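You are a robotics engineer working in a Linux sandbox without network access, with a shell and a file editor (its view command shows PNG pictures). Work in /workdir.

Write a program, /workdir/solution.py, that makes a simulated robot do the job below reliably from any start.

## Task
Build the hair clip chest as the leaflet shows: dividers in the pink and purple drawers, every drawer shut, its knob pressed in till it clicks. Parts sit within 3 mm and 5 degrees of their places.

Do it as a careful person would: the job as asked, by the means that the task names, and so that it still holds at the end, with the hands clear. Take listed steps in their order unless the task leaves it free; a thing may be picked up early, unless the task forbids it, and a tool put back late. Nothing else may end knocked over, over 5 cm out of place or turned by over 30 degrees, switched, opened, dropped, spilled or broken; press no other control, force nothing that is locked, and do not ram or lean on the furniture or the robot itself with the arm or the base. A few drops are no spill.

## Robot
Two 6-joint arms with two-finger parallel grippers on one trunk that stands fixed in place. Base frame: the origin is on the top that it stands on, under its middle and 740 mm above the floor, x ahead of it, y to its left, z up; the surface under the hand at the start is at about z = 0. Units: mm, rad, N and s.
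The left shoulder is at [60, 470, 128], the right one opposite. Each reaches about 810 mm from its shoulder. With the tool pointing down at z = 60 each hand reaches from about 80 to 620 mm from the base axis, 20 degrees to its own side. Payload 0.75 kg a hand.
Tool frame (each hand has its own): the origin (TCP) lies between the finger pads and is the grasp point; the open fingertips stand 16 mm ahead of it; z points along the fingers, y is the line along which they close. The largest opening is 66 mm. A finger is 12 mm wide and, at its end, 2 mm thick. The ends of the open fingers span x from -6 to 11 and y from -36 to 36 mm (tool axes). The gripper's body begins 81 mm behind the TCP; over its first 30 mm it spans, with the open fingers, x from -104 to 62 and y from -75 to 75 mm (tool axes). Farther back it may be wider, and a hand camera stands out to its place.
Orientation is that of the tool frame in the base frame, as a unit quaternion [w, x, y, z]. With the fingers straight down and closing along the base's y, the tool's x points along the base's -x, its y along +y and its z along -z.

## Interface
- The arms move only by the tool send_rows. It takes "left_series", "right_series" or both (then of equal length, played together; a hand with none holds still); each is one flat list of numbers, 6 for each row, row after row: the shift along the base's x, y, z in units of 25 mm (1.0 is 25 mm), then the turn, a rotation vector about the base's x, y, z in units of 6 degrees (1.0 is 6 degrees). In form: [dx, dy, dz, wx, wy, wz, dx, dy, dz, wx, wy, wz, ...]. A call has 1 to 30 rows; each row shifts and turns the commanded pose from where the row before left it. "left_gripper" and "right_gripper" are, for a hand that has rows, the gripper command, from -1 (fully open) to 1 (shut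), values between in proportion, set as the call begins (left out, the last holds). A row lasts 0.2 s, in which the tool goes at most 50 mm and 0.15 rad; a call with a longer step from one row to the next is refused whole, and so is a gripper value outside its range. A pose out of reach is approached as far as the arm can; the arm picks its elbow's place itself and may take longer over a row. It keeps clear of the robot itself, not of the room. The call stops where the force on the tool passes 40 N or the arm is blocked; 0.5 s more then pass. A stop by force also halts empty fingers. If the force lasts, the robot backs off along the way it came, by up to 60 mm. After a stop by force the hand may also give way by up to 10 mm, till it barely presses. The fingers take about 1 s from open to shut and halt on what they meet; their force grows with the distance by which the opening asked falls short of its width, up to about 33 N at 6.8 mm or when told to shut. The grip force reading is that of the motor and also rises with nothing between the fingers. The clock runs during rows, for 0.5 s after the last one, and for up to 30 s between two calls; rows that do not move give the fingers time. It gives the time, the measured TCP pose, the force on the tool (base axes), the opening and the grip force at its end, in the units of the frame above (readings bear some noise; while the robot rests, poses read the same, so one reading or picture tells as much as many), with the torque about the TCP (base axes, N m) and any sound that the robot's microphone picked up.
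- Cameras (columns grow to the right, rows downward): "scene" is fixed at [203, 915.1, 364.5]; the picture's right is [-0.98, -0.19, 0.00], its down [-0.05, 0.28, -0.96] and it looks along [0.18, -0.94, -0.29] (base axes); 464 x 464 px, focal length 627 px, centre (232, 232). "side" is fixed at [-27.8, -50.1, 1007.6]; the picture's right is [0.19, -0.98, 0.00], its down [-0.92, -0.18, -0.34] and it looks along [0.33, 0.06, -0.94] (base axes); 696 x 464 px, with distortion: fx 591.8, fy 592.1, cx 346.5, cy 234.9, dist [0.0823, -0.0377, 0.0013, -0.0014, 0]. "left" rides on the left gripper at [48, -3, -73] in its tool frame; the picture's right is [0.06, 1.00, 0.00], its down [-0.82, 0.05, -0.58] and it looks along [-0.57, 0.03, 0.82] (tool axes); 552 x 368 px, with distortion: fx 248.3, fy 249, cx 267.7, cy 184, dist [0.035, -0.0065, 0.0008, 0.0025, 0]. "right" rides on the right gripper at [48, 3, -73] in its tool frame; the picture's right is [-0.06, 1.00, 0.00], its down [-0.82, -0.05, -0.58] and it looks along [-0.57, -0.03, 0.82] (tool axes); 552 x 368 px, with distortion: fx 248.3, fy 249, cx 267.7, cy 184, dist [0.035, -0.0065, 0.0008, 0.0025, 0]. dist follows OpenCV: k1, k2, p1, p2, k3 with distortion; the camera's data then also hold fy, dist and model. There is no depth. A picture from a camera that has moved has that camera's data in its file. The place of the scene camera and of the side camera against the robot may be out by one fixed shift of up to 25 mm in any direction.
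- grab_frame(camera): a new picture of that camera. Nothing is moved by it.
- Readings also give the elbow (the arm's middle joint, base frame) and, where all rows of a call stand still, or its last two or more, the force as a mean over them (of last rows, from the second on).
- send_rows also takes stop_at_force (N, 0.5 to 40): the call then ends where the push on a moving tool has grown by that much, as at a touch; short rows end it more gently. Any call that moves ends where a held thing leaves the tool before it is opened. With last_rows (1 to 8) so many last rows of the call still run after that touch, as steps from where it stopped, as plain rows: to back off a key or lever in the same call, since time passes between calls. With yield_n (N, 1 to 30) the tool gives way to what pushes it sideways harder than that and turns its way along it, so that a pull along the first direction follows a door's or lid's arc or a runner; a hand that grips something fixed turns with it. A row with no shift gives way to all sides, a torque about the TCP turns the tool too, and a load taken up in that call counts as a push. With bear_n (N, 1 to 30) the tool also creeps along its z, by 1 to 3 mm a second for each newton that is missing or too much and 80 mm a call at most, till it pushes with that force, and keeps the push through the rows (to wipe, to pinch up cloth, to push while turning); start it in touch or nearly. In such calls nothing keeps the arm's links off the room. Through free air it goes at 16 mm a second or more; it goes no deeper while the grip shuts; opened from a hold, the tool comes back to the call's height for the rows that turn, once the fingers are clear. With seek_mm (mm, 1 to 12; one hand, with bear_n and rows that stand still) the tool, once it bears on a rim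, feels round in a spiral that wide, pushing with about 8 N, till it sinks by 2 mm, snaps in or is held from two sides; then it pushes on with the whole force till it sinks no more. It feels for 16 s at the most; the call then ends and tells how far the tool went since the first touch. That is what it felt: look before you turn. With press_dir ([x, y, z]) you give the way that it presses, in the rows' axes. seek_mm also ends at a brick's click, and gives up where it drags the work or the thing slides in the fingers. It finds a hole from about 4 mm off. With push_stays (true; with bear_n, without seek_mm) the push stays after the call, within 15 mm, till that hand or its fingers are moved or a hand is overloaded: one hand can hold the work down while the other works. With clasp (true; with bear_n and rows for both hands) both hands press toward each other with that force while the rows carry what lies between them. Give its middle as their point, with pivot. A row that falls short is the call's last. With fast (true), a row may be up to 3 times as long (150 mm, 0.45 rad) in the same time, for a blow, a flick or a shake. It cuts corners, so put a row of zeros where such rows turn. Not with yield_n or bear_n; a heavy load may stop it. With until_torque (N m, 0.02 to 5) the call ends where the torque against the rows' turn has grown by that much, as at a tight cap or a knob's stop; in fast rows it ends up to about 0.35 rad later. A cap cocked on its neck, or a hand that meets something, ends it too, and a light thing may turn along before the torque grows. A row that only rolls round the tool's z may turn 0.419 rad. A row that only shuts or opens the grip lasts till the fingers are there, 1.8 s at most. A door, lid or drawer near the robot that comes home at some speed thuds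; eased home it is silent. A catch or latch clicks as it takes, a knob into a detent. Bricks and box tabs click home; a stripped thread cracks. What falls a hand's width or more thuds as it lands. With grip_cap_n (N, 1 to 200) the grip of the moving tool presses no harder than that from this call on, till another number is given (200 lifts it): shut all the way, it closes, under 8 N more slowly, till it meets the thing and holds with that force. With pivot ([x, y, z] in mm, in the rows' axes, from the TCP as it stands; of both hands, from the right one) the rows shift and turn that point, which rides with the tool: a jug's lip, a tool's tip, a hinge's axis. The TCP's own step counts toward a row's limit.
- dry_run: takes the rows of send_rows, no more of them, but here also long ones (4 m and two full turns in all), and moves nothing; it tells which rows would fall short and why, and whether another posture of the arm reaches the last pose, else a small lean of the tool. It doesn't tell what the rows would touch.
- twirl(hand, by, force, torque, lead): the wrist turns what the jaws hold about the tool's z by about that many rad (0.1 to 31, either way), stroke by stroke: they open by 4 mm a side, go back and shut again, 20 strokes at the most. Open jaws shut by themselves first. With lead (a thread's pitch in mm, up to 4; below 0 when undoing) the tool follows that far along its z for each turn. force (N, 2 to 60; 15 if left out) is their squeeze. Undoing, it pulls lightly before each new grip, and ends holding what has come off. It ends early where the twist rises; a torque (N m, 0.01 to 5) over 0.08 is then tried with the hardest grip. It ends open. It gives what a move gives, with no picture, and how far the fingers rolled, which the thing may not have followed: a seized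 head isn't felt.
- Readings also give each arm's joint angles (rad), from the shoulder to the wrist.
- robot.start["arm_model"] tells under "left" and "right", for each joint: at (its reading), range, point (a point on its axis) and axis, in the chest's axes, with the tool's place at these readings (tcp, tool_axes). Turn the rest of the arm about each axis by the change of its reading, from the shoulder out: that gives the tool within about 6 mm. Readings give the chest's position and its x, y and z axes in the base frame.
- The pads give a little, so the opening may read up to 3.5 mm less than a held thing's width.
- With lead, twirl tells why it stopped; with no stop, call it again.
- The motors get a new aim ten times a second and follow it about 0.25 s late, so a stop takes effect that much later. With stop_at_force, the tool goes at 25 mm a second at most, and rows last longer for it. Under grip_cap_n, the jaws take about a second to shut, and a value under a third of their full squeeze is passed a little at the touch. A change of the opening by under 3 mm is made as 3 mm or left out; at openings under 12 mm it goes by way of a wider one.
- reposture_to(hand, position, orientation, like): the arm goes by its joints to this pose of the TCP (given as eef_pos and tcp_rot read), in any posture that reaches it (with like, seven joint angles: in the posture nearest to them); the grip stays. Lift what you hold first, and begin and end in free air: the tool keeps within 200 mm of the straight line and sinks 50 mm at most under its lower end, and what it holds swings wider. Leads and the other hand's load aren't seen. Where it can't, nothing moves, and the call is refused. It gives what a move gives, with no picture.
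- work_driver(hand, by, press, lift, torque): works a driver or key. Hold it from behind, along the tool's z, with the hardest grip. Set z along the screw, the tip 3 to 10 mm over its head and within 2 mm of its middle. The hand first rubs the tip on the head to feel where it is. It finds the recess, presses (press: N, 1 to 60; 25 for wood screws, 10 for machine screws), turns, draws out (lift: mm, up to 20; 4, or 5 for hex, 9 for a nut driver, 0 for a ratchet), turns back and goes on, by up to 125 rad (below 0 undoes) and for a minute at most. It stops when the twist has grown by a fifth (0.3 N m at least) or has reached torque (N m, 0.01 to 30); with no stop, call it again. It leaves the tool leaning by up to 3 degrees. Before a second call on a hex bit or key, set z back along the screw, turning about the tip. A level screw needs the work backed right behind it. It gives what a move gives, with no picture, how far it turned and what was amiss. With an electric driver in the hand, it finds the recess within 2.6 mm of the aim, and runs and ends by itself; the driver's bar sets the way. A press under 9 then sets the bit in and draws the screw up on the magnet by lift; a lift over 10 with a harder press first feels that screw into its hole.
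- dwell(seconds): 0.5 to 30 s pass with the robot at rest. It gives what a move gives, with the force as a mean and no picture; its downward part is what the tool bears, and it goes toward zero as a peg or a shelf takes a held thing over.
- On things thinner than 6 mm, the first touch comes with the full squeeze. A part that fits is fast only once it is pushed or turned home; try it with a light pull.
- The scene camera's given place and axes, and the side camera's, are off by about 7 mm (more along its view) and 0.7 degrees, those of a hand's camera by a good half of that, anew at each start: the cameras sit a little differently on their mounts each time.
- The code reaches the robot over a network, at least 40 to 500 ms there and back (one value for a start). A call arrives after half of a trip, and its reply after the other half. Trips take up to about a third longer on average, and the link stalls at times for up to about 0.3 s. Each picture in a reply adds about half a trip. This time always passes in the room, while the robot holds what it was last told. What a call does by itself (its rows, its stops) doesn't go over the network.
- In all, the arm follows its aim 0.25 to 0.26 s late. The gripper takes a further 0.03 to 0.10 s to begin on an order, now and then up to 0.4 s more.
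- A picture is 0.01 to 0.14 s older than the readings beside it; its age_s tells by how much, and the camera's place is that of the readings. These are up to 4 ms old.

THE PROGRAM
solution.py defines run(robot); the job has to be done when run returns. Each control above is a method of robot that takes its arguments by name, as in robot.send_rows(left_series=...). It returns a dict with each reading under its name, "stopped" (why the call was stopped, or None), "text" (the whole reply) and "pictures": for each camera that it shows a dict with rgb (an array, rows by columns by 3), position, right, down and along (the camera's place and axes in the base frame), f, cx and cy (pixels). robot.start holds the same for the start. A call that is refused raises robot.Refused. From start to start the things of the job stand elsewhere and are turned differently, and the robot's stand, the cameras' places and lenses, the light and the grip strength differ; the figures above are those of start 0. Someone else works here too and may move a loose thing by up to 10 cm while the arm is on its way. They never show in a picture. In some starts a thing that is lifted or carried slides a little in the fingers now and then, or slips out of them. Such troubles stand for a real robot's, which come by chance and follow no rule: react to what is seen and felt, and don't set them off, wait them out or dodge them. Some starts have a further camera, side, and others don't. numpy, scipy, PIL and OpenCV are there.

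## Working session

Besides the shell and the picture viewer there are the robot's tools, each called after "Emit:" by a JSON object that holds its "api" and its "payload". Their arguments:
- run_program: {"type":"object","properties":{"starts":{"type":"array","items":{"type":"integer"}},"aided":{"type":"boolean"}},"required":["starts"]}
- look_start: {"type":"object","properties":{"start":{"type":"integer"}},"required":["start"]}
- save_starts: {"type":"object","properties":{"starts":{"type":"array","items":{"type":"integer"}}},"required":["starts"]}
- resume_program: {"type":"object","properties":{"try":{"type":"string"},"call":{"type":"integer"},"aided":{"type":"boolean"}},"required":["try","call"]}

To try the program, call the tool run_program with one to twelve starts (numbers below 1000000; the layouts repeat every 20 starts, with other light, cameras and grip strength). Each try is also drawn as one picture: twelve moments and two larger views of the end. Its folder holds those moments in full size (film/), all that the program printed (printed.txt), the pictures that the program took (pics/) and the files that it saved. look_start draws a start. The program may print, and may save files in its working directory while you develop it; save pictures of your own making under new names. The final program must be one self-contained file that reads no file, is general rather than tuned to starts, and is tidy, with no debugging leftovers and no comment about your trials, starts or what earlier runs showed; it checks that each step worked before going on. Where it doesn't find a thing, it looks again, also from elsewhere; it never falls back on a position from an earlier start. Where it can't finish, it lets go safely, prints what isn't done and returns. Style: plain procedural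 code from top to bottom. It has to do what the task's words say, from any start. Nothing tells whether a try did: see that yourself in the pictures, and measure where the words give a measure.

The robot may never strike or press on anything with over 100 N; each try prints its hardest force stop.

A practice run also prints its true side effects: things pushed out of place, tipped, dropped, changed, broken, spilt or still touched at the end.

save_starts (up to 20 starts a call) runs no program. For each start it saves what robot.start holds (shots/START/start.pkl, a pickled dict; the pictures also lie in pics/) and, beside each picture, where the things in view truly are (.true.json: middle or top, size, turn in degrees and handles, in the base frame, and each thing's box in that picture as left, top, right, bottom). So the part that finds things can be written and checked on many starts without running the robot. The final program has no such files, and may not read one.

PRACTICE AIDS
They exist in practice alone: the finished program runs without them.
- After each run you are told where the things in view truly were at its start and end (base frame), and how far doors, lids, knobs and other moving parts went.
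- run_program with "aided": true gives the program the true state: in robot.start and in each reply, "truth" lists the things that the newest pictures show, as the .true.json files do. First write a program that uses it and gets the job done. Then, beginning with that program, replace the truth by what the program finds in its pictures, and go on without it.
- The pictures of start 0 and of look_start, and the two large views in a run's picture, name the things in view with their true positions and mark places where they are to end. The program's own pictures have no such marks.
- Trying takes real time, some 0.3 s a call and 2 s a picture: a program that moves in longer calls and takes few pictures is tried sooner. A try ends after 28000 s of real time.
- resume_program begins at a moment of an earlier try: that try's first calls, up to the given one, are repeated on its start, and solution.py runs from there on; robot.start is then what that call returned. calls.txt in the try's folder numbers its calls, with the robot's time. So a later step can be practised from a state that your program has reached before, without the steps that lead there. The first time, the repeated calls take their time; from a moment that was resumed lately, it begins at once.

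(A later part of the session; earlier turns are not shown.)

```bash
cd /workdir && cat src/c_model.py src/d_vis.py
```

```text
# ---------------------------------------------------------------- the parts' shapes
# A part's origin is the middle of its foot; x runs along its width and its front faces -y.

PLINTH, FLOOR, STOREY = 18.0, 4.3, 39.2
DRAWERS = ("purple", "green", "pink")
DRAWER_HEIGHT, RIB_HEIGHT, HOLE_HEIGHT = 34.0, 27.4, 17.0
DIVIDER_PLACE = shift(0, 3.05, 3.8)


def tier_boxes(z):
    top = z + STOREY
    return [(-68, 68, -50, 50, z, z + FLOOR), (-68, -60, -50, 50, z, top), (60, 68, -50, 50, z, top),
            (-68, 68, 44.8, 50, z, top), (-3, 3, -50, 50, z, top)]


DRAWER_BOXES = [(-28, 28, -47, 47, 0, 3), (-28, -25, -47, 47, 0, DRAWER_HEIGHT), (25, 28, -47, 47, 0, DRAWER_HEIGHT),
                (-28, 28, 44, 47, 0, DRAWER_HEIGHT), (-28, 28, -47, -41, 0, DRAWER_HEIGHT)]
DRAWER_BOXES += [(x, x + 5, y, y + 2.6, 0, RIB_HEIGHT) for x in (-26.8, 21.8) for y in (-1.65, 5.15)]
KNOB_PROFILE = [(0.7, 0), (0.7, 1.3), (1.4, 2.05), (5.6, 2.05), (5.6, 4.8), (6.3, 4.8), (10.5, 3.3), (11.2, 3.3), (11.2, 6.7),
                (12, 7.5), (19.2, 7.5), (20.2, 6.7), (20.2, 0)]
BOXES = dict(base=tier_boxes(PLINTH) + [(-78, 78, -59, 59, 0, PLINTH)], tier=tier_boxes(0),
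             top=[(-68, 68, -50, 50, 0, 10), (-33, 33, -6, 6, 26, 36)], divider=[(-24.5, 24.5, -1.5, 1.5, 0, 28)],
             purple=DRAWER_BOXES, green=DRAWER_BOXES, pink=DRAWER_BOXES, rack=[(-40, 40, -40, 40, -5, 7)],
             knob=[(-a, a, -b, b, 12, 19) for a, b in ((7.1, 2.4), (5.3, 5.3), (2.4, 7.1))]
             + [(-3.1, 3.1, -3.1, 3.1, 6, 6.5), (-2.5, 2.5, -2.5, 2.5, 6, 20), (-1, 1, -1, 1, 0, 6)])
COLOUR = dict(base="wood", tier="wood", top="wood", divider="white", purple="purple", green="green", pink="pink",
              knob="brass", rack=None)
COUNTS = dict(base=1, tier=2, top=1, purple=2, green=2, pink=2, divider=4, knob=6)
# How each kind may rest: on the table, on a tray, in a rack, or lying.
RESTS = dict(base=[shift()], tier=[shift(z=4)], top=[shift(z=4)], purple=[shift(z=4)], green=[shift(z=4)], pink=[shift(z=4)],
             divider=[shift(z=5)], knob=[shift(z=6), shift(z=11) @ spin(Y, -90)])
LIKE_SIDES = dict(top=[shift(), spin(Z, 180)], divider=[shift(), spin(Z, 180)], knob=[spin(Z, a) for a in range(0, 360, 30)])
shapes = {}


def inside(boxes, points):
    return ((points[:, None] > boxes[:, 0::2]) & (points[:, None] < boxes[:, 1::2])).all(2).any(1)


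def hidden(boxes, eye, points):
    """Which points a box hides from the eye."""
    d = points - eye + 1e-9
    low, high = (boxes[:, 0::2] + 0.15 - eye) / d[:, None], (boxes[:, 1::2] - 0.15 - eye) / d[:, None]
    enter, leave = np.minimum(low, high).max(2), np.maximum(low, high).min(2)
    return ((enter < leave) & (enter < 1) & (leave > 0)).any(1)


def box_edges(boxes, spacing):
    """Samples of the outer edges: point, the normals of the two faces, the length that each stands for."""
    rows = []
    for box in boxes:
        for a in range(3):
            b, c = (a + 1) % 3, (a + 2) % 3
            length = box[2 * a + 1] - box[2 * a]
            count = max(1, int(round(length / spacing)))
            for i, j in ((0, 0), (0, 1), (1, 0), (1, 1)):
                for k in range(count):
                    point = np.zeros(3)
                    point[[a, b, c]] = box[2 * a] + (k + 0.5) * length / count, box[2 * b + i], box[2 * c + j]
                    rows.append(np.r_[point, np.eye(3)[b] * (2 * i - 1), np.eye(3)[c] * (2 * j - 1), length / count])
    E = np.array(rows)
    p, m, n = E[:, :3], 0.2 * E[:, 3:6], 0.2 * E[:, 6:9]
    return np.unique(E[~(inside(boxes, p + m - n) | inside(boxes, p - m + n) | inside(boxes, p + m + n))].round(4), axis=0)


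def round_edges(profile):
    """The like for a turned part: its rims, and the lines between narrow facets along it."""
    rows = []
    profile = np.array(profile, float)
    runs = unit(np.diff(profile, axis=0))
    for angle in np.arange(36) * 10.0:
        here, before, after = (spin(Z, angle + d)[:3, :3] for d in (0, -5, 5))
        normals = [np.array([dz, 0, -dr]) for dz, dr in runs]
        for k, ((z0, r0), (z1, r1)) in enumerate(zip(profile[:-1], profile[1:])):
            if k and runs[k - 1, 0] * runs[k, 1] < runs[k - 1, 1] * runs[k, 0] and (r0 > 4 or angle % 30 == 0):
                rows.append(np.r_[here @ (r0, 0, z0), here @ normals[k - 1], here @ normals[k], r0 / (5.7 if r0 > 4 else 1.9)])
            for f in (np.arange(int(z1 - z0)) + 0.5) / max(int(z1 - z0), 1):
                rows.append(np.r_[here @ (r0 + f * (r1 - r0), 0, z0 + f * (z1 - z0)), before @ normals[k], after @ normals[k], 1])
    return np.array(rows)


def shape(kind):
    """A kind's boxes, edge samples (with a number for the line that each lies on) and bounds."""
    if kind not in shapes:
        boxes = np.array(BOXES[kind], float)
        E = round_edges(KNOB_PROFILE) if kind == "knob" else box_edges(boxes, 1.5 if kind == "divider" else 3.0)
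        if kind == "base":
            E = E[(np.abs(E[:, 0]) < 69) | (np.abs(E[:, 1]) < 50.5)]
        if kind == "top":
            E = E[E[:, 2] < 11]
        if kind in DRAWERS:
            faint = (np.abs(E[:, 0]) < 24.5) & (np.abs(E[:, 1]) < 9) & ((E[:, 1] > 7) | (E[:, 4] + E[:, 7] == 0))
            ring = [np.array([np.cos(a), 0, np.sin(a)]) for a in np.arange(12) * np.pi / 6]
            E = np.r_[E[~faint], [np.r_[2.6 * r + (0, -47, HOLE_HEIGHT), -Y, -r, 1.5] for r in ring]]
        lines = np.c_[E[:, 3:9].round(), (E[:, :3] * E[:, 3:6]).sum(1).round(), (E[:, :3] * E[:, 6:9]).sum(1).round()]
        E = np.c_[E, np.unique(lines + 0.0, axis=0, return_inverse=True)[1].ravel()]
        shapes[kind] = dict(boxes=boxes, edges=E, low=boxes[:, 0::2].min(0), high=boxes[:, 1::2].max(0))
    return shapes[kind]


# ---------------------------------------------------------------- pictures

# The finger's outline in tool axes, with y counted outward from the middle of its pad.
FINGER_LINES = np.array([[(13.35, 14.8, -13.9), (7.57, 2.83, 14.3)], [(8.48, 0.14, 16.0), (-2.0, -0.16, 15.4)],
                         [(-2.9, 0.11, 14.6), (-21.26, 5.19, -36.1)]])
FINGER_HULLS = [[(8.5, 0, 16), (7.6, 2.8, 16), (-2.4, 0, 16), (19.7, 28, -45), (-30, 7.5, -60), (-30, 40, -60)],
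                [(25.2, 5, -45), (25.2, 70, -45), (-30, 7.5, -60), (-30, 70, -60)]]
TABLE_CHROMA, GREY_CHROMA = np.array([0.32, 0.03]), np.array([0.06, 0.0])
LINE_ERROR = 0.1


def project(view, points):
    """Pixels of points given in the camera's axes."""
    z = np.maximum(points[..., 2], 1.0)
    x, y = points[..., 0] / z, points[..., 1] / z
    k1, k2, p1, p2, k3 = view["dist"]
    r = np.minimum(x * x + y * y, 3.0)
    g = 1 + r * (k1 + r * (k2 + r * k3))
    return np.stack([view["f"] * (x * g + 2 * p1 * x * y + p2 * (r + 2 * x * x)) + view["cx"] - 0.5,
                     view["fy"] * (y * g + p1 * (r + 2 * y * y) + 2 * p2 * x * y) + view["cy"] - 0.5], -1)


def rays(view, pixels):
    K = np.array([[view["f"], 0, view["cx"] - 0.5], [0, view["fy"], view["cy"] - 0.5], [0, 0, 1]])
    flat = cv2.undistortPoints(np.array(pixels, float).reshape(-1, 1, 2), K, np.array(view["dist"], float)).reshape(-1, 2)
    return np.c_[flat, np.ones(len(flat))]


def pixel_jacobian(view, T, points):
    """Pixels of a part's points, and how they move with small steps of the part."""
    pixels = project(view, carry(T, points))
    steps = np.diag([1e-2] * 3 + [1e-4] * 3)
    return pixels, np.stack([(project(view, carry(nudge(T, s), points)) - pixels) / s.sum() for s in steps], -1)


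def sample(image, pixels, how=cv2.INTER_LINEAR):
    grid = pixels.reshape(len(pixels), -1, 2).astype(np.float32)
    return cv2.remap(image, grid, None, how, borderMode=cv2.BORDER_REPLICATE).reshape(pixels.shape[:-1] + image.shape[2:])


def blur(image, sigma):
    return cv2.GaussianBlur(image.astype(np.float32), (0, 0), sigma)


def chroma(rgb):
    L = np.log(blur(rgb, 1.0) + 6)
    return np.dstack([L[..., 0] - L[..., 2], L[..., 1] - (L[..., 0] + L[..., 2]) / 2])


def balance_colours(hand, view):
    """Finds the camera's colour cast from the two commonest bright colours: neutral grey and the warmer table."""
    c, light = blur(chroma(view["rgb"]), 2.0), blur(view["rgb"].mean(2), 1.0)
    bright = light > 0.6 * np.percentile(light, 90)

    def like(colour, warmth):
        return bright & (np.abs(c - colour - (warmth, 0)) < (0.07, 0.12)).all(2)

    warmth = max(np.arange(-0.3, 0.35, 0.02), key=lambda u: like(TABLE_CHROMA, u).mean() * like(GREY_CHROMA, u).mean())
    table = like(TABLE_CHROMA, warmth)
    arms[hand]["cast"] = np.median(c[table], axis=0) - TABLE_CHROMA
    arms[hand]["light"] = float(np.median(light[table]))


def colour_mask(view, colour):
    """How much each pixel looks like the colour, from 0 to 1."""
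    if colour not in view:
        u, v = np.moveaxis(view["chroma"], 2, 0)
        light = blur(view["rgb"].mean(2), 0.7) / arms[view["hand"]]["light"]
        ridge = cv2.morphologyEx(light, cv2.MORPH_TOPHAT, np.ones((11, 11), np.uint8))
        margins = dict(ridge=[(0.3 - np.abs(u - 0.03)) / 0.06, (0.12 - np.abs(v)) / 0.05, (light - 0.72) / 0.15, (ridge - 0.25) / 0.15],
                       wood=[(u - 0.5) / 0.12, (v + 0.08) / 0.05, (0.2 * u + 0.05 - v) / 0.05],
                       brass=[(u - 0.62) / 0.12, (v - 0.2 * u + 0.02) / 0.03],
                       purple=[(-0.16 - v) / 0.08, (0.06 - u) / 0.1], pink=[(-0.13 - v) / 0.08, (u - 0.12) / 0.1],
                       green=[(v - 0.16) / 0.08, (0.25 - u) / 0.1],
                       white=[(0.2 - np.abs(u - 0.03)) / 0.06, (0.1 - np.abs(v)) / 0.05, (light - 0.66) / 0.12])[colour]
        view[colour] = (np.clip(0.5 + np.min(margins, axis=0), 0, 1) * view["free"]).astype(np.float32)
    return view[colour]


def finger_points(points, width):
    """Points of one finger's outline for both fingers, in tool axes."""
    one = np.array(points, float) + (0, width / 2, 0)
    return one * (1, -1, 1), one


def make_view(hand, picture):
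    arm = arms[hand]
    view = dict(picture, hand=hand, fy=picture.get("fy", picture["f"]), dist=picture.get("dist", [0.0] * 5))
    view["smooth"] = blur(view["rgb"], 0.7) * (110 / arm["light"])
    view["chroma"] = chroma(view["rgb"]) - arm["cast"]
    covered = np.zeros(view["rgb"].shape[:2], np.uint8)
    for hull in FINGER_HULLS:
        for points in finger_points(hull, arm["width"]):
            pixels = project(view, carry(inverse(arm["mount"]), points))
            cv2.fillConvexPoly(covered, cv2.convexHull(pixels.round().astype(np.int32)), 1)
    view["free"] = cv2.dilate(covered, np.ones((7, 7), np.uint8)) == 0
    return view


def in_view(view, points):
    """Which points (camera's axes) show in the picture, clear of the fingers."""
    pixels = project(view, points)
    height, width = view["free"].shape
    good = (points[..., 2] > 15) & (pixels > 3).all(-1) & (pixels < (width - 4, height - 4)).all(-1)
    at = np.where(good[..., None], pixels, 0).astype(int)
    return good & view["free"][at[..., 1], at[..., 0]]


def edge_offsets(image, pixels, normals, reach):
    """Along each normal: the offsets tried, where the change peaks (finely), and the change there."""
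    offsets = np.arange(-reach - 1, reach + 1.01, 0.5)
    line = pixels[:, None] + normals[:, None] * offsets[:, None]
    side = normals[:, None, ::-1] * (1, -1)
    profile = sum(sample(image, line + side * s, cv2.INTER_CUBIC) for s in (-1.2, 0, 1.2)) / 3
    change = np.linalg.norm(profile[:, 2:] - profile[:, :-2], axis=2)
    before, here, after = change[:, :-2], change[:, 1:-1], change[:, 2:]
    peaks = (here >= after) & (here > before)
    fine = offsets[2:-2] + 0.25 * peaks * (before - after) / np.minimum(before - 2 * here + after, -1e-6)
    return fine, here * peaks


def find_mount(hand, picture, reply):
    """Where the camera sits on the hand, from the outline of the open fingers. Returns its covariance."""
    arm = arms[hand]
    axes = np.array([picture["right"], picture["down"], picture["along"]]).T
    nominal = inverse(read_pose(reply, hand)) @ pose(picture["position"], turn_of(axes))
    arm["mount"] = nominal
    view = make_view(hand, picture)
    along = np.concatenate([[a + (b - a) * f for f in np.linspace(*span)]
                            for (a, b), span in zip(FINGER_LINES, ((0.03, 0.97, 20), (0.2, 0.8, 6), (0.03, 0.97, 20)))])
    ahead = along + 0.3 * np.repeat(unit(FINGER_LINES[:, 1] - FINGER_LINES[:, 0]), (20, 6, 20), axis=0)
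    points, further = np.vstack(finger_points(along, arm["width"])), np.vstack(finger_points(ahead, arm["width"]))
    seen = carry(inverse(nominal), points)
    tangents = unit(project(view, carry(inverse(nominal), further)) - project(view, seen))
    outward = tangents[:, ::-1] * (-1, 1) * np.sign(points[:, 1:2])
    light = np.log(blur(view["rgb"].max(2), 2.0) + 30)
    grid = np.stack(np.meshgrid(np.arange(-9, 10), np.arange(-9, 10), np.arange(-18, 19, 1.5)), -1).reshape(-1, 3)
    pixels = project(view, seen - grid[:, None])
    contrast = np.minimum(sample(light, pixels + 3 * outward) - sample(light, pixels - 3 * outward), 0.5).mean(1)
    mount = nudge(nominal, np.r_[grid[contrast.argmax()], 0, 0, 0])
    prior = np.diag(1 / np.array([5, 5, 7, 0.006, 0.006, 0.006]) ** 2)
    for reach in (5, 4, 3, 2, 2, 2):
        pixels, J = pixel_jacobian(view, np.eye(4), carry(inverse(mount), points))
        fine, change = edge_offsets(view["smooth"], pixels, outward, reach)
        dark = 1 / (sample(light, pixels[:, None] + outward[:, None] * (fine[..., None] - 2.5)) - 2.5) ** 4
        best = (change * dark).argmax(1)[:, None]
        miss, strength = np.take_along_axis(fine, best, 1)[:, 0], np.take_along_axis(change, best, 1)[:, 0]
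        A = -np.einsum("ni,nij->nj", outward, J)
        weight = np.minimum(strength / 20, 1) / (1 + (miss / (0.25 * reach)) ** 2)
        information = A.T @ (A * weight[:, None]) + prior
        mount = nudge(mount, np.linalg.solve(information, A.T @ (weight * miss) + prior @ step_to(mount, nominal)))
    arm["mount"] = mount
    return np.linalg.inv(information) + np.diag([0.3, 0.3, 0.6, 0.001, 0.001, 0.001]) ** 2


# ---------------------------------------------------------------- fitting a part to a picture

def skims_knob(eye, E):
    """Which edge samples of a knob lie on its silhouette: a ray just outside them misses the knob."""
    ray, normal = unit(E[:, :3] - eye), E[:, 3:6] + E[:, 6:9]
    outside = E[:, :3] + 0.3 * unit(normal - ray * (normal * ray).sum(1, keepdims=True))
    along = outside[:, None] + ray[:, None] * np.arange(-22, 22, 0.5)[:, None]
    return (np.hypot(along[..., 0], along[..., 1]) > np.interp(along[..., 2], *np.transpose(KNOB_PROFILE))).all(1)


def outline(view, kind, T, blockers):
    """The edge samples that show of a part at T in the camera's axes; blockers are other parts there.

    A wooden face counts only where a strip of it, two pixels wide, shows along the edge.
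    """
    eye, E, wooden = inverse(T)[:3, 3], shape(kind)["edges"], COLOUR[kind] == "wood"
    facing = np.stack([(unit(eye - E[:, :3]) * E[:, k:k + 3]).sum(1) for k in (3, 6)], 1)
    keep = facing.prod(1) < 0 if kind == "knob" else facing.max(1) > 0.05
    keep &= in_view(view, carry(T, E[:, :3]))
    keep[keep] = skims_knob(eye, E[keep]) if kind == "knob" else ~hidden(shape(kind)["boxes"], eye, E[keep, :3])
    for other, place in blockers:
        into, boxes = inverse(place) @ T, shape(other)["boxes"]
        p, m, n = E[keep, :3], E[keep, 3:6], E[keep, 6:9]
        gone = hidden(boxes, inverse(place)[:3, 3], carry(into, p))
        if COLOUR[other] == COLOUR[kind]:
            gone |= inside(boxes, carry(into, p + 1.6 * m - n)) | inside(boxes, carry(into, p + 1.6 * n - m))
        elif kind in DRAWERS:
            gone |= inside(boxes, carry(into, p + (0, 1.5, 4)))
        elif wooden and other in DRAWERS:
            gone |= inside(boxes, carry(into, p + (0, 3, 2))) & (np.maximum(m, n)[:, 2] > 0.5)
        keep[keep] = ~gone
    E, facing = E[keep], facing[keep]
    if wooden:
        width = 2 * np.linalg.norm(eye - E[:, :3], axis=1, keepdims=True) / view["f"] / facing.clip(0.05)
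        for k, (face, other_face) in enumerate(((E[:, 3:6], E[:, 6:9]), (E[:, 6:9], E[:, 3:6]))):
            strip = E[:, :3] - other_face * width[:, k:k + 1]
            shows = inside(shape(kind)["boxes"], strip - 0.3 * face)
            for other, place in blockers:
                shows &= ~hidden(shape(other)["boxes"], inverse(place)[:3, 3], carry(inverse(place) @ T, strip))
            facing[~shows, k] = np.minimum(facing[~shows, k], 0)
        E, facing = E[facing.max(1) > 0.05], facing[facing.max(1) > 0.05]
    onto_face = -np.where(facing[:, :1] > facing[:, 1:], E[:, 6:9], E[:, 3:6])
    pixels, J = pixel_jacobian(view, T, E[:, :3])
    tangents = project(view, carry(T, E[:, :3] + 0.1 * unit(np.cross(E[:, 3:6], E[:, 6:9])))) - pixels
    normals = unit(tangents[:, ::-1] * (-1, 1))
    normals *= np.where((np.einsum("nij,nj->ni", J[..., :3], onto_face) * normals).sum(1) > 0, -1, 1)[:, None]
    # A drawer is brighter on top than on its shaded inner faces; lit says on which side of the edge the top lies.
    inner = (kind in DRAWERS) & (np.abs(E[:, :2]) < (26, 45)).all(1) & (E[:, 5] + E[:, 8] > 0.5)
    lit = inner * np.where(onto_face[:, 2] < -0.5, -1, 1)
    return dict(points=E[:, :3], pixels=pixels, normals=normals, J=J, rim=facing.min(1) < 0, line=E[:, 10].astype(int), lit=lit,
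                size=np.minimum(np.linalg.norm(tangents, axis=1) * 10 * E[:, 9] / 6, 1),
                tinted=(E[:, 2] > PLINTH + 0.1) | (kind != "base"))


def edge_maps(view, sigma):
    """For each of eight directions, how near each pixel is to an edge across that direction."""
    if "edges" not in view:
        gx, gy = cv2.Sobel(view["smooth"], -1, 1, 0) / 8, cv2.Sobel(view["smooth"], -1, 0, 1) / 8
        xx, xy, yy = (gx * gx).sum(2), (gx * gy).sum(2), (gy * gy).sum(2)
        across = [np.sqrt(np.abs(xx * c * c + 2 * xy * c * s + yy * s * s))
                  for c, s in ((np.cos(a), np.sin(a)) for a in np.arange(8) * np.pi / 8)]
        view["edges"] = [np.where(view["free"], np.clip((across[k] - 1.3 * across[(k + 4) % 8] - 0.6) / 4, 0, 1), 0.15)
                         for k in range(8)]
    if ("edges", sigma) not in view:
        view["edges", sigma] = np.vstack([blur(image, sigma) for image in view["edges"]])
    return view["edges", sigma]


def search(view, kind, T, spread, blockers):
    """Narrows a wide guess (T, with covariance spread) down by rounds of random tries."""
    rng = np.random.default_rng(0)
    height, width = view["free"].shape
    tint = np.where(view["free"], colour_mask(view, COLOUR[kind]), 0.5)
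    for _ in range(9):
        edge = outline(view, kind, T, blockers)
        if len(edge["points"]) < 12:
            break
        pick = rng.permutation(len(edge["points"]))[:140]
        pixels, normals, J, rim, tinted, lit = (edge[key][pick] for key in ("pixels", "normals", "J", "rim", "tinted", "lit"))
        scatter = np.sqrt(np.einsum("nij,jk,nik->", J, spread, J) / len(J) / 2)
        if scatter < 0.8:
            break
        sigma = 1.0 if scatter < 3 else 2.0 if scatter < 8 else 4.0
        tries = rng.standard_normal((1500, 6)) @ np.linalg.cholesky(spread).T
        at = np.clip(pixels + np.einsum("nij,kj->kni", J, tries), 0, (width - 1, height - 1))
        layer = np.round(np.arctan2(normals[:, 1], normals[:, 0]) / np.pi * 8) % 8 * height
        score = sample(edge_maps(view, sigma), at + np.c_[0 * layer, layer]).mean(1) * (1 + sigma / 2)
        soft = blur(tint, sigma)
        score += (sample(soft, at - normals * sigma) * tinted).mean(1)
        score -= (sample(soft, at + normals * (1 + 1.5 * sigma)) * rim * tinted).mean(1) * 0.7
        if lit.any():
            grey = blur(view["smooth"].mean(2), sigma)
            score += (np.tanh((sample(grey, at - normals * sigma) - sample(grey, at + normals * sigma)) / 8) * lit).mean(1)
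        best = tries[np.argsort(-score)[:25]]
        T, spread = nudge(T, best[:8].mean(0)), np.cov(best.T) + 0.1 * spread
    return T


def refine(view, kind, T, guess, spread, blockers):
    """Draws the part's edges onto those of the picture. Returns the fit, or None if too little shows."""
    tint, prior = colour_mask(view, COLOUR[kind]), np.linalg.inv(spread)
    image, inset = (60 * np.minimum(view["chroma"][..., :1], 0.85), 3) if kind == "knob" else (view["smooth"], 1.5)
    for reach in (3, 2.5, 2, 1.5, 1.5):
        edge = outline(view, kind, T, blockers)
        pixels, normals = edge["pixels"], edge["normals"]
        if len(pixels) < 12:
            return None
        fine, change = edge_offsets(image, pixels, normals, reach)
        coloured = sample(tint, pixels[:, None] + normals[:, None] * (fine[..., None] - inset))
        coloured = np.where(edge["tinted"][:, None] & (kind != "divider"), np.minimum(1.0, 0.1 + 2 * coloured), 1.0)
        if kind == "knob":
            coloured *= 1 - sample(tint, pixels[:, None] + normals[:, None] * (fine[..., None] + 2.5))
        within, beyond = (sample(view["smooth"], pixels[:, None] + normals[:, None] * (fine[..., None] + s)).sum(2) for s in (-1, 1))
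        merit = np.clip(change / 8 - 0.2, 0, 1) * coloured * ((within - beyond) * edge["lit"][:, None] >= 0)
        best = (merit * np.exp(-0.5 * (fine / (0.7 * reach)) ** 2)).argmax(1)[:, None]
        miss, merit = np.take_along_axis(fine, best, 1)[:, 0], np.take_along_axis(merit, best, 1)[:, 0]
        A, step = np.einsum("ni,nij->nj", normals, edge["J"]), np.zeros(6)
        if kind == "knob":
            # Brass glints, so its colour gives the edge, and that lies a little off all round.
            share = 0.85 * merit / (merit.sum() + 1e-6)
            A, miss = 0.6 * (A - share @ A), 0.6 * (miss - share @ miss)
        for _ in range(4):
            weight = merit * edge["size"] / (1 + ((miss - A @ step) / (0.25 * reach)) ** 2) / np.where(edge["tinted"], 0.35, 1.5) ** 2
            step = np.linalg.solve(A.T @ (A * weight[:, None]) + prior, A.T @ (weight * miss) + prior @ step_to(T, guess))
        T, miss = nudge(T, step), miss - A @ step
    matched = np.minimum(4 * merit, 1) * np.exp(-0.5 * (miss / 0.6) ** 2) * edge["size"]
    weight /= 1 + np.bincount(edge["line"], weight)[edge["line"]] * (A[:, :3] ** 2).sum(1) * LINE_ERROR ** 2
    U, strength, V = np.linalg.svd(A * np.sqrt(weight)[:, None], full_matrices=False)
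    return dict(kind=kind, pose=T, rows=strength[:, None] * V, miss=U.T @ (np.sqrt(weight) * miss), support=matched.sum(),
                quality=matched.sum() / edge["size"].sum(), pixels=pixels, matched=matched / edge["size"])


def fit_part(view, kind, guess, spread, blockers):
    return refine(view, kind, search(view, kind, guess, spread, blockers), guess, spread, blockers)
```

```bash
cd /workdir && cat src/e_filter.py
```

```text
# ---------------------------------------------------------------- the filter
# Per arm it keeps 24 numbers: joint offsets, flex under weight, a local joint error, the camera's mount.
# Per part it keeps a pose: in the base frame, or in the tool's axes while a hand holds the part.

parts = {}
belief = {}
strays = {}
GOOD_FIT = dict(base=0.5, tier=0.5, top=0.55, purple=0.55, green=0.55, pink=0.55, divider=0.45, knob=0.45)


def sigmas(along, turn):
    """A covariance from standard deviations along the axes (mm) and about them (degrees)."""
    return np.diag(np.r_[along * np.ones(3), np.radians(turn) * np.ones(3)] ** 2)


def set_up_filter(start):
    for kind, count in COUNTS.items():
        for k in range(count):
            name = kind if count == 1 else "%s %d" % (kind, k + 1)
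            parts[name] = dict(kind=kind, slot=48 + 6 * len(parts), pose=np.eye(4), hand=None, carrier=None,
                               lost=True, racked=False, built=False)
    belief["P"] = np.zeros((48 + 6 * len(parts),) * 2)
    for k, (hand, arm) in enumerate(arms.items()):
        picture = start["pictures"][hand]
        balance_colours(hand, picture)
        arm["slot"] = 24 * k
        block = np.diag(np.r_[[0.04] * 6, [0.0, 0.002, 0.003, 0.02, 0.02, 0.0], [LOCAL_ERROR] * 6, np.zeros(6)] ** 2)
        block[18:, 18:] = find_mount(hand, picture, start)
        belief["P"][24 * k:24 * k + 24, 24 * k:24 * k + 24] = block


def put(name, T, spread, hand=None):
    """Sets a part's pose anew."""
    part, P = parts[name], belief["P"]
    own = slice(part["slot"], part["slot"] + 6)
    P[own], P[:, own] = 0, 0
    P[own, own] = spread
    part.update(pose=T, hand=hand, lost=False)


def loosen(names, spread):
    """Allows that the parts have moved as one, by spread in the axes of the first."""
    G = np.zeros((len(belief["P"]), 6))
    for name in names:
        G[parts[name]["slot"]:parts[name]["slot"] + 6] = adjoint(inverse(where(name)) @ where(names[0]))
    belief["P"] += G @ spread @ G.T


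def attach(name, carrier, place, spread):
    """Sets a part down at a place in the axes of another, and counts it to the chest."""
    put(name, where(carrier) @ place, spread)
    P, A = belief["P"], adjoint(inverse(place))
    own, other = (slice(parts[n]["slot"], parts[n]["slot"] + 6) for n in (name, carrier))
    P[own] = A @ P[other]
    P[:, own] = P[:, other] @ A.T
    P[own, own] += spread
    parts[name].update(built=True, carrier=carrier)


def respin(name, side):
    """Counts a symmetric part as turned to another of its like sides."""
    part, P, A = parts[name], belief["P"], adjoint(inverse(side))
    own = slice(part["slot"], part["slot"] + 6)
    P[own] = A @ P[own]
    P[:, own] = P[:, own] @ A.T
    part["pose"] = part["pose"] @ side


def where(name):
    part = parts[name]
    return tool(part["hand"]) @ part["pose"] if part["hand"] else part["pose"]


def camera(hand):
    return tool(hand) @ arms[hand]["mount"]


def arm_rows(hand, T, with_mount):
    """How the filter's numbers move a frame at T that rides on the hand, in that frame's axes."""
    arm = arms[hand]
    at, J = jacobian(hand, true_joints(hand))
    J = adjoint(inverse(T) @ at) @ J
    G = np.zeros((6, len(belief["P"])))
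    G[:, arm["slot"]:arm["slot"] + 18] = np.c_[J, J * weight_torque(hand, arm["q"]), J]
    if with_mount:
        G[:, arm["slot"] + 18:arm["slot"] + 24] = adjoint(inverse(T) @ at @ arm["mount"])
    return G


def expect(hand, name):
    """The part's pose in the camera's axes, and how the filter's numbers move it."""
    part, T = parts[name], where(name)
    G = -arm_rows(hand, T, True)
    G[:, part["slot"]:part["slot"] + 6] = np.eye(6)
    if part["hand"]:
        G += arm_rows(part["hand"], T, False)
    return inverse(camera(hand)) @ T, G


def absorb(hand, name, fit):
    """Corrects the filter by a fit of the part in the hand's picture."""
    P, A = belief["P"], fit["rows"]
    noise = np.eye(6) + A @ sigmas(0.08, 0.06) @ A.T
    done = np.zeros(len(P))
    for _ in range(3):
        T, G = expect(hand, name)
        H = A @ G
        gain = np.linalg.solve(H @ P @ H.T + noise, H @ P).T
        step = gain @ (fit["miss"] - A @ step_to(fit["pose"], T) + H @ done) - done
        done += step
        for arm in arms.values():
            own = step[arm["slot"]:arm["slot"] + 24]
            arm.update(offset=arm["offset"] + own[:6], flex=arm["flex"] + own[6:12], local=arm["local"] + own[12:18],
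                       mount=nudge(arm["mount"], own[18:]))
        for part in parts.values():
            part["pose"] = nudge(part["pose"], step[part["slot"]:part["slot"] + 6])
    P -= gain @ H @ P
    belief["P"] = (P + P.T) / 2


def surprise(hand, name, fit, extra=0):
    """The squared distance, in standard deviations, between a fit and what the filter expected."""
    T, G = expect(hand, name)
    A = fit["rows"]
    miss = fit["miss"] - A @ step_to(fit["pose"], T)
    return miss @ np.linalg.solve(np.eye(6) + A @ (G @ belief["P"] @ G.T + sigmas(0.12, 0.1) + extra) @ A.T, miss)


def age_arms():
    """Forgets the local joint errors as the arms move on."""
    P = belief["P"]
    for hand, arm in arms.items():
        own, kept = slice(arm["slot"] + 12, arm["slot"] + 18), local_share(hand, arm["q"])
        P[own] *= kept
        P[:, own] *= kept
        P[own, own] += np.eye(6) * (1 - kept ** 2) * LOCAL_ERROR ** 2
        arm.update(local=arm["local"] * kept, looked=arm["q"])


def look(robot, hand):
    picture = robot.grab_frame(camera=hand)["pictures"][hand]
    age_arms()
    return make_view(hand, picture)


def blockers_of(hand, name, T):
    """The other known parts that may hide a part at T from the hand's camera, in the camera's axes."""
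    to_camera = inverse(camera(hand))
    found = [("rack", T)] if parts[name]["racked"] else []
    for other, part in parts.items():
        if other != name and not part["lost"]:
            place = to_camera @ where(other)
            share = np.clip(place[:3, 3] @ T[:3, 3] / (T[:3, 3] @ T[:3, 3]), 0, 1)
            if norm(place[:3, 3] - share * T[:3, 3]) < 160:
                found.append((part["kind"], place))
    return found


def measure(view, name, extra=0):
    """Fits a known part where the filter expects it, give or take extra. Returns the fit, or None."""
    hand = view["hand"]
    T, G = expect(hand, name)
    spread = 2 * G @ belief["P"] @ G.T + sigmas(0.3, 0.3) + extra
    return fit_part(view, parts[name]["kind"], T, spread, blockers_of(hand, name, T))


def upright(T, spread):
    """A spread given in the base's axes, in those of T."""
    A = np.kron(np.eye(2), T[:3, :3].T)
    return A @ spread @ A.T


def play(name, slack):
    """The spread of a part that has moved by about slack: between the pads, in its seat or on the table."""
    part = parts[name]
    if part["hand"]:
        A = adjoint(inverse(part["pose"]) @ pose(PAD))
        return A @ sigmas(np.array([0.6, 0.1, 0.6]) * slack, np.array([0.6, 2.0, 0.3]) * slack) @ A.T
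    if part["built"] and COLOUR[part["kind"]] != "wood":
        return sigmas(slack * (Y if part["kind"] in DRAWERS else Z), 0)
    return upright(where(name), sigmas(slack * (X + Y), 0.6 * slack * Z))


def moves_with(name):
    """The part and those that go along when it moves."""
    whole = parts[name]["built"] and COLOUR[parts[name]["kind"]] == "wood"
    return [name] + [other for other, part in parts.items()
                     if other != name and part["built"] and (whole or part["carrier"] == name)]


def sight(view, name, slacks=(0, 3, 9)):
    """Measures a part and corrects the filter, allowing that it moved if it must have. Tells whether it showed."""
    hand, part = view["hand"], parts[name]
    slides = part["built"] and part["kind"] in DRAWERS
    own = sigmas(0.35, 0.3) + play(name, 10 * slides)
    best, merit = None, GOOD_FIT[part["kind"]] - 0.08 * part["built"]
    for slack in slacks:
        fit = measure(view, name, play(name, slack))
        note(view, name, slack, fit)
        if fit and fit["support"] > (3 if part["kind"] == "knob" else 8) and surprise(hand, name, fit, own + play(name, slack + 1)) < 30:
            doubt = (0.2 if part["built"] else 0.12) * (surprise(hand, name, fit, own) > 30)
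            if fit["quality"] - doubt > merit:
                best, merit = fit, fit["quality"] - doubt
        if merit > GOOD_FIT[part["kind"]] + 0.1 and (slack or not slides):
            break
    if best and surprise(hand, name, best) > 22:
        loosen([name], sigmas(0.35, 0.3))
        slack = next((slack for slack in (0.5, 1, 2, 4, 8) if surprise(hand, name, best, play(name, slack)) < 15), 16)
        loosen(moves_with(name), play(name, 2 * slack))
        log('    moved', name, slack)
    if best:
        absorb(hand, name, best)
    return best is not None


# ---------------------------------------------------------------- finding parts

def known():
    return [name for name, part in parts.items() if not part["lost"] and not part["hand"]]


def loose(kind):
    return [name for name in known() if parts[name]["kind"] == kind and not parts[name]["built"]]


def lost(kind):
    return [name for name, part in parts.items() if part["kind"] == kind and part["lost"]]


def lose(name):
    """Counts a part as lost, and keeps in mind where it was last."""
    strays[parts[name]["kind"]] = where(name)[:3, 3] * (X + Y)
    put(name, where(name), sigmas(3, 3))
    parts[name].update(lost=True, built=False, carrier=None)


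def bounds(kind, T):
    """The least and the greatest corner of the box round a part at T."""
    form = shape(kind)
    middle, half = carry(T, (form["low"] + form["high"]) / 2), np.abs(T[:3, :3]) @ (form["high"] - form["low"]) / 2
    return middle - half, middle + half


def taken(eye, point):
    """Whether a known part stands at the point, or a part of the chest hides it from the eye."""
    for name in known():
        form, into = shape(parts[name]["kind"]), inverse(where(name))
        box, p = np.c_[form["low"] - 5, form["high"] + 5].reshape(1, 6), carry(into, [point])
        if inside(box, p)[0] or (parts[name]["built"] and hidden(box, carry(into, eye), p)[0]):
            return True
    return False


def guesses(view, kind, rest, count):
    """Poses, from the rest pose shifted and turned on the table, where the picture has the part's colour and outline."""
    rng = np.random.default_rng(0)
    tint = colour_mask(view, "ridge" if kind == "divider" else COLOUR[kind])
    rows, columns = np.nonzero(tint > 0.7)
    if len(rows) < 12:
        return []
    low, high = bounds("tier", shift(z=PLINTH) @ rest) if kind == "base" else bounds(kind, rest)
    high[2] -= dict(base=0, top=28).get(kind, 0)
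    level_seen = high[2] if kind == "divider" else (low[2] + high[2]) / 2
    eye, pick = camera(view["hand"]), rng.integers(len(rows), size=15000)
    d = rays(view, np.c_[columns[pick], rows[pick]]) @ eye[:3, :3].T
    spots = eye[:3, 3] + d * ((level_seen - eye[2, 3]) / np.minimum(d[:, 2], -1e-3))[:, None]
    spots = spots[(spots[:, 0] > 70) & (spots[:, 0] < 545) & (np.abs(spots[:, 1]) < 600)]
    if not len(spots):
        return []
    yaws = rng.uniform(0, np.pi, len(spots))
    ring = np.array([(x, y) for x in (-1, -0.5, 0, 0.5, 1) for y in (-1, -0.5, 0, 0.5, 1) if max(abs(x), abs(y)) == 1])
    soft = blur(np.where(view["free"], tint, 0.4), 1.0 if kind in ("divider", "knob") else 2.0)

    def tint_at(flat, z):
        x = spots[:, :1] + np.outer(np.cos(yaws), flat[:, 0]) - np.outer(np.sin(yaws), flat[:, 1])
        y = spots[:, 1:2] + np.outer(np.sin(yaws), flat[:, 0]) + np.outer(np.cos(yaws), flat[:, 1])
        points = carry(inverse(eye), np.stack([x, y, 0 * x + z], -1))
        return np.where(in_view(view, points), sample(soft, project(view, points)), 0.4)

    half = (high - low)[:2] / 2
    within, around = ring * np.maximum(half - 4, 0), ring * (half + 6)
    score = (tint_at(within, high[2]) + tint_at(within, level_seen)).mean(1) / 2
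    beside = np.minimum(tint_at(around, high[2]), tint_at(around, low[2]))
    score -= beside.max(1) if kind == "divider" else beside.mean(1)
    if kind == "knob":
        flips = range(0, 360, 30 if rest[2, 2] < 0.9 else 360)
    else:
        flips = (0,) if kind in ("top", "divider") else (0, 180)
    found = []
    while len(found) < count * len(flips) and score.max() > 0.25:
        k = score.argmax()
        if not taken(eye[:3, 3], spots[k] - 2 * Z):
            found += [pose(spots[k]) @ spin(Z, np.degrees(yaws[k]) + flip) @ shift(*-(low + high)[:2] / 2, -level_seen) @ rest
                      for flip in flips]
        close = np.linalg.norm(spots - spots[k], axis=1) < max(14, 0.6 * half.min())
        score[close & ((np.abs(np.sin(yaws - yaws[k])) < 0.5) | (kind == "knob"))] = -1
    return found


def merit_of(fit):
    """The edges that a fit explains, less those that it misses."""
    return fit["support"] * (1 - 0.8 * (1 / fit["quality"] - 1)) if fit and fit["quality"] > 0.1 else -np.inf


def try_guess(view, name, T):
    """Fits a lost part near the guess T, which holds in the picture but leaves the distance and the tilt open."""
    put(name, T, np.zeros((6, 6)))
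    parts[name].update(lost=True, racked=parts[name]["kind"] in ("divider", "knob") and T[2, 2] > 0.9)
    seen, G = expect(view["hand"], name)
    doubt = np.diag(upright(inverse(T), G @ belief["P"] @ G.T))
    ray = np.r_[(T[:3, 3] - camera(view["hand"])[:3, 3]), 0, 0, 0]
    spread = sigmas(np.array([3, 3, 1]), np.array([0, 0, 8])) + np.diag(np.r_[0, 0, 0, doubt[3:5] + 2e-5, 0])
    spread += np.outer(ray, ray) * (doubt[2] + 4) / ray[2] ** 2
    return fit_part(view, parts[name]["kind"], seen, upright(T, spread), blockers_of(view["hand"], name, seen))


def second_guesses(view, name, T):
    """Where a first fit from the guess T has the part, set back on its rest along the line of sight; also front to back."""
    fit, eye = try_guess(view, name, T), camera(view["hand"])
    if not fit or fit["quality"] < 0.45:
        return []
    if parts[name]["kind"] in ("divider", "knob"):
        return [T]
    seen = eye @ fit["pose"]
    ray = seen[:3, 3] - eye[:3, 3]
    T = pose(eye[:3, 3] + ray * (T[2, 3] - eye[2, 3]) / ray[2]) @ spin(Z, heading(seen))
    return [T] if parts[name]["kind"] == "top" else [T, T @ spin(Z, 180)]


def discover(view, kinds):
    """Enters the lost parts of these kinds, which share a colour, that the picture shows well."""
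    hand, tries = view["hand"], []
    for kind in kinds:
        missing = lost(kind)
        for rest in RESTS[kind] if missing else []:
            first = guesses(view, kind, rest, len(missing) + 2 + 2 * (kind in ("base", "top", "divider")))
            for T in [T for guess in first for T in second_guesses(view, missing[0], guess)]:
                fit = try_guess(view, missing[0], T)
                whole = fit and in_view(view, carry(fit["pose"], shape(kind)["edges"][:, :3])).mean() > 0.7
                if whole and fit["quality"] > (0.78 if kind == "divider" else 0.62):
                    tries.append((merit_of(fit), kind, T, fit, parts[missing[0]]["racked"]))
    for merit, kind, T, fit, racked in sorted(tries, key=lambda entry: -entry[0]):
        middle = np.mean(bounds(kind, camera(hand) @ fit["pose"]), axis=0)
        if lost(kind) and merit > 2 and not taken(camera(hand)[:3, 3], middle):
            name = lost(kind)[0]
            height = 0.5 if kind == "base" else 3 if parts["base"]["built"] and not racked else 1.5
            put(name, T, upright(T, sigmas(np.array([40, 40, height]), np.array([0.2, 0.2, 30]))))
            parts[name].update(racked=racked, lost=surprise(hand, name, fit) > 30)
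            note(view, name, -1, fit)
            if not parts[name]["lost"]:
                absorb(hand, name, fit)


def share_in_view(view, name):
    return in_view(view, carry(expect(view["hand"], name)[0], shape(parts[name]["kind"])["edges"][:, :3])).mean()


def take_stock(view):
    """Measures the known large parts that a picture shows, and looks in it for the lost parts."""
    for name in known():
        if parts[name]["kind"] not in ("divider", "knob") and not parts[name]["built"] and share_in_view(view, name) > 0.7:
            sight(view, name, (0,))
    for kinds in (["purple"], ["green"], ["pink"], ["base", "tier", "top"], ["divider"], ["knob"]):
        discover(view, kinds)
```

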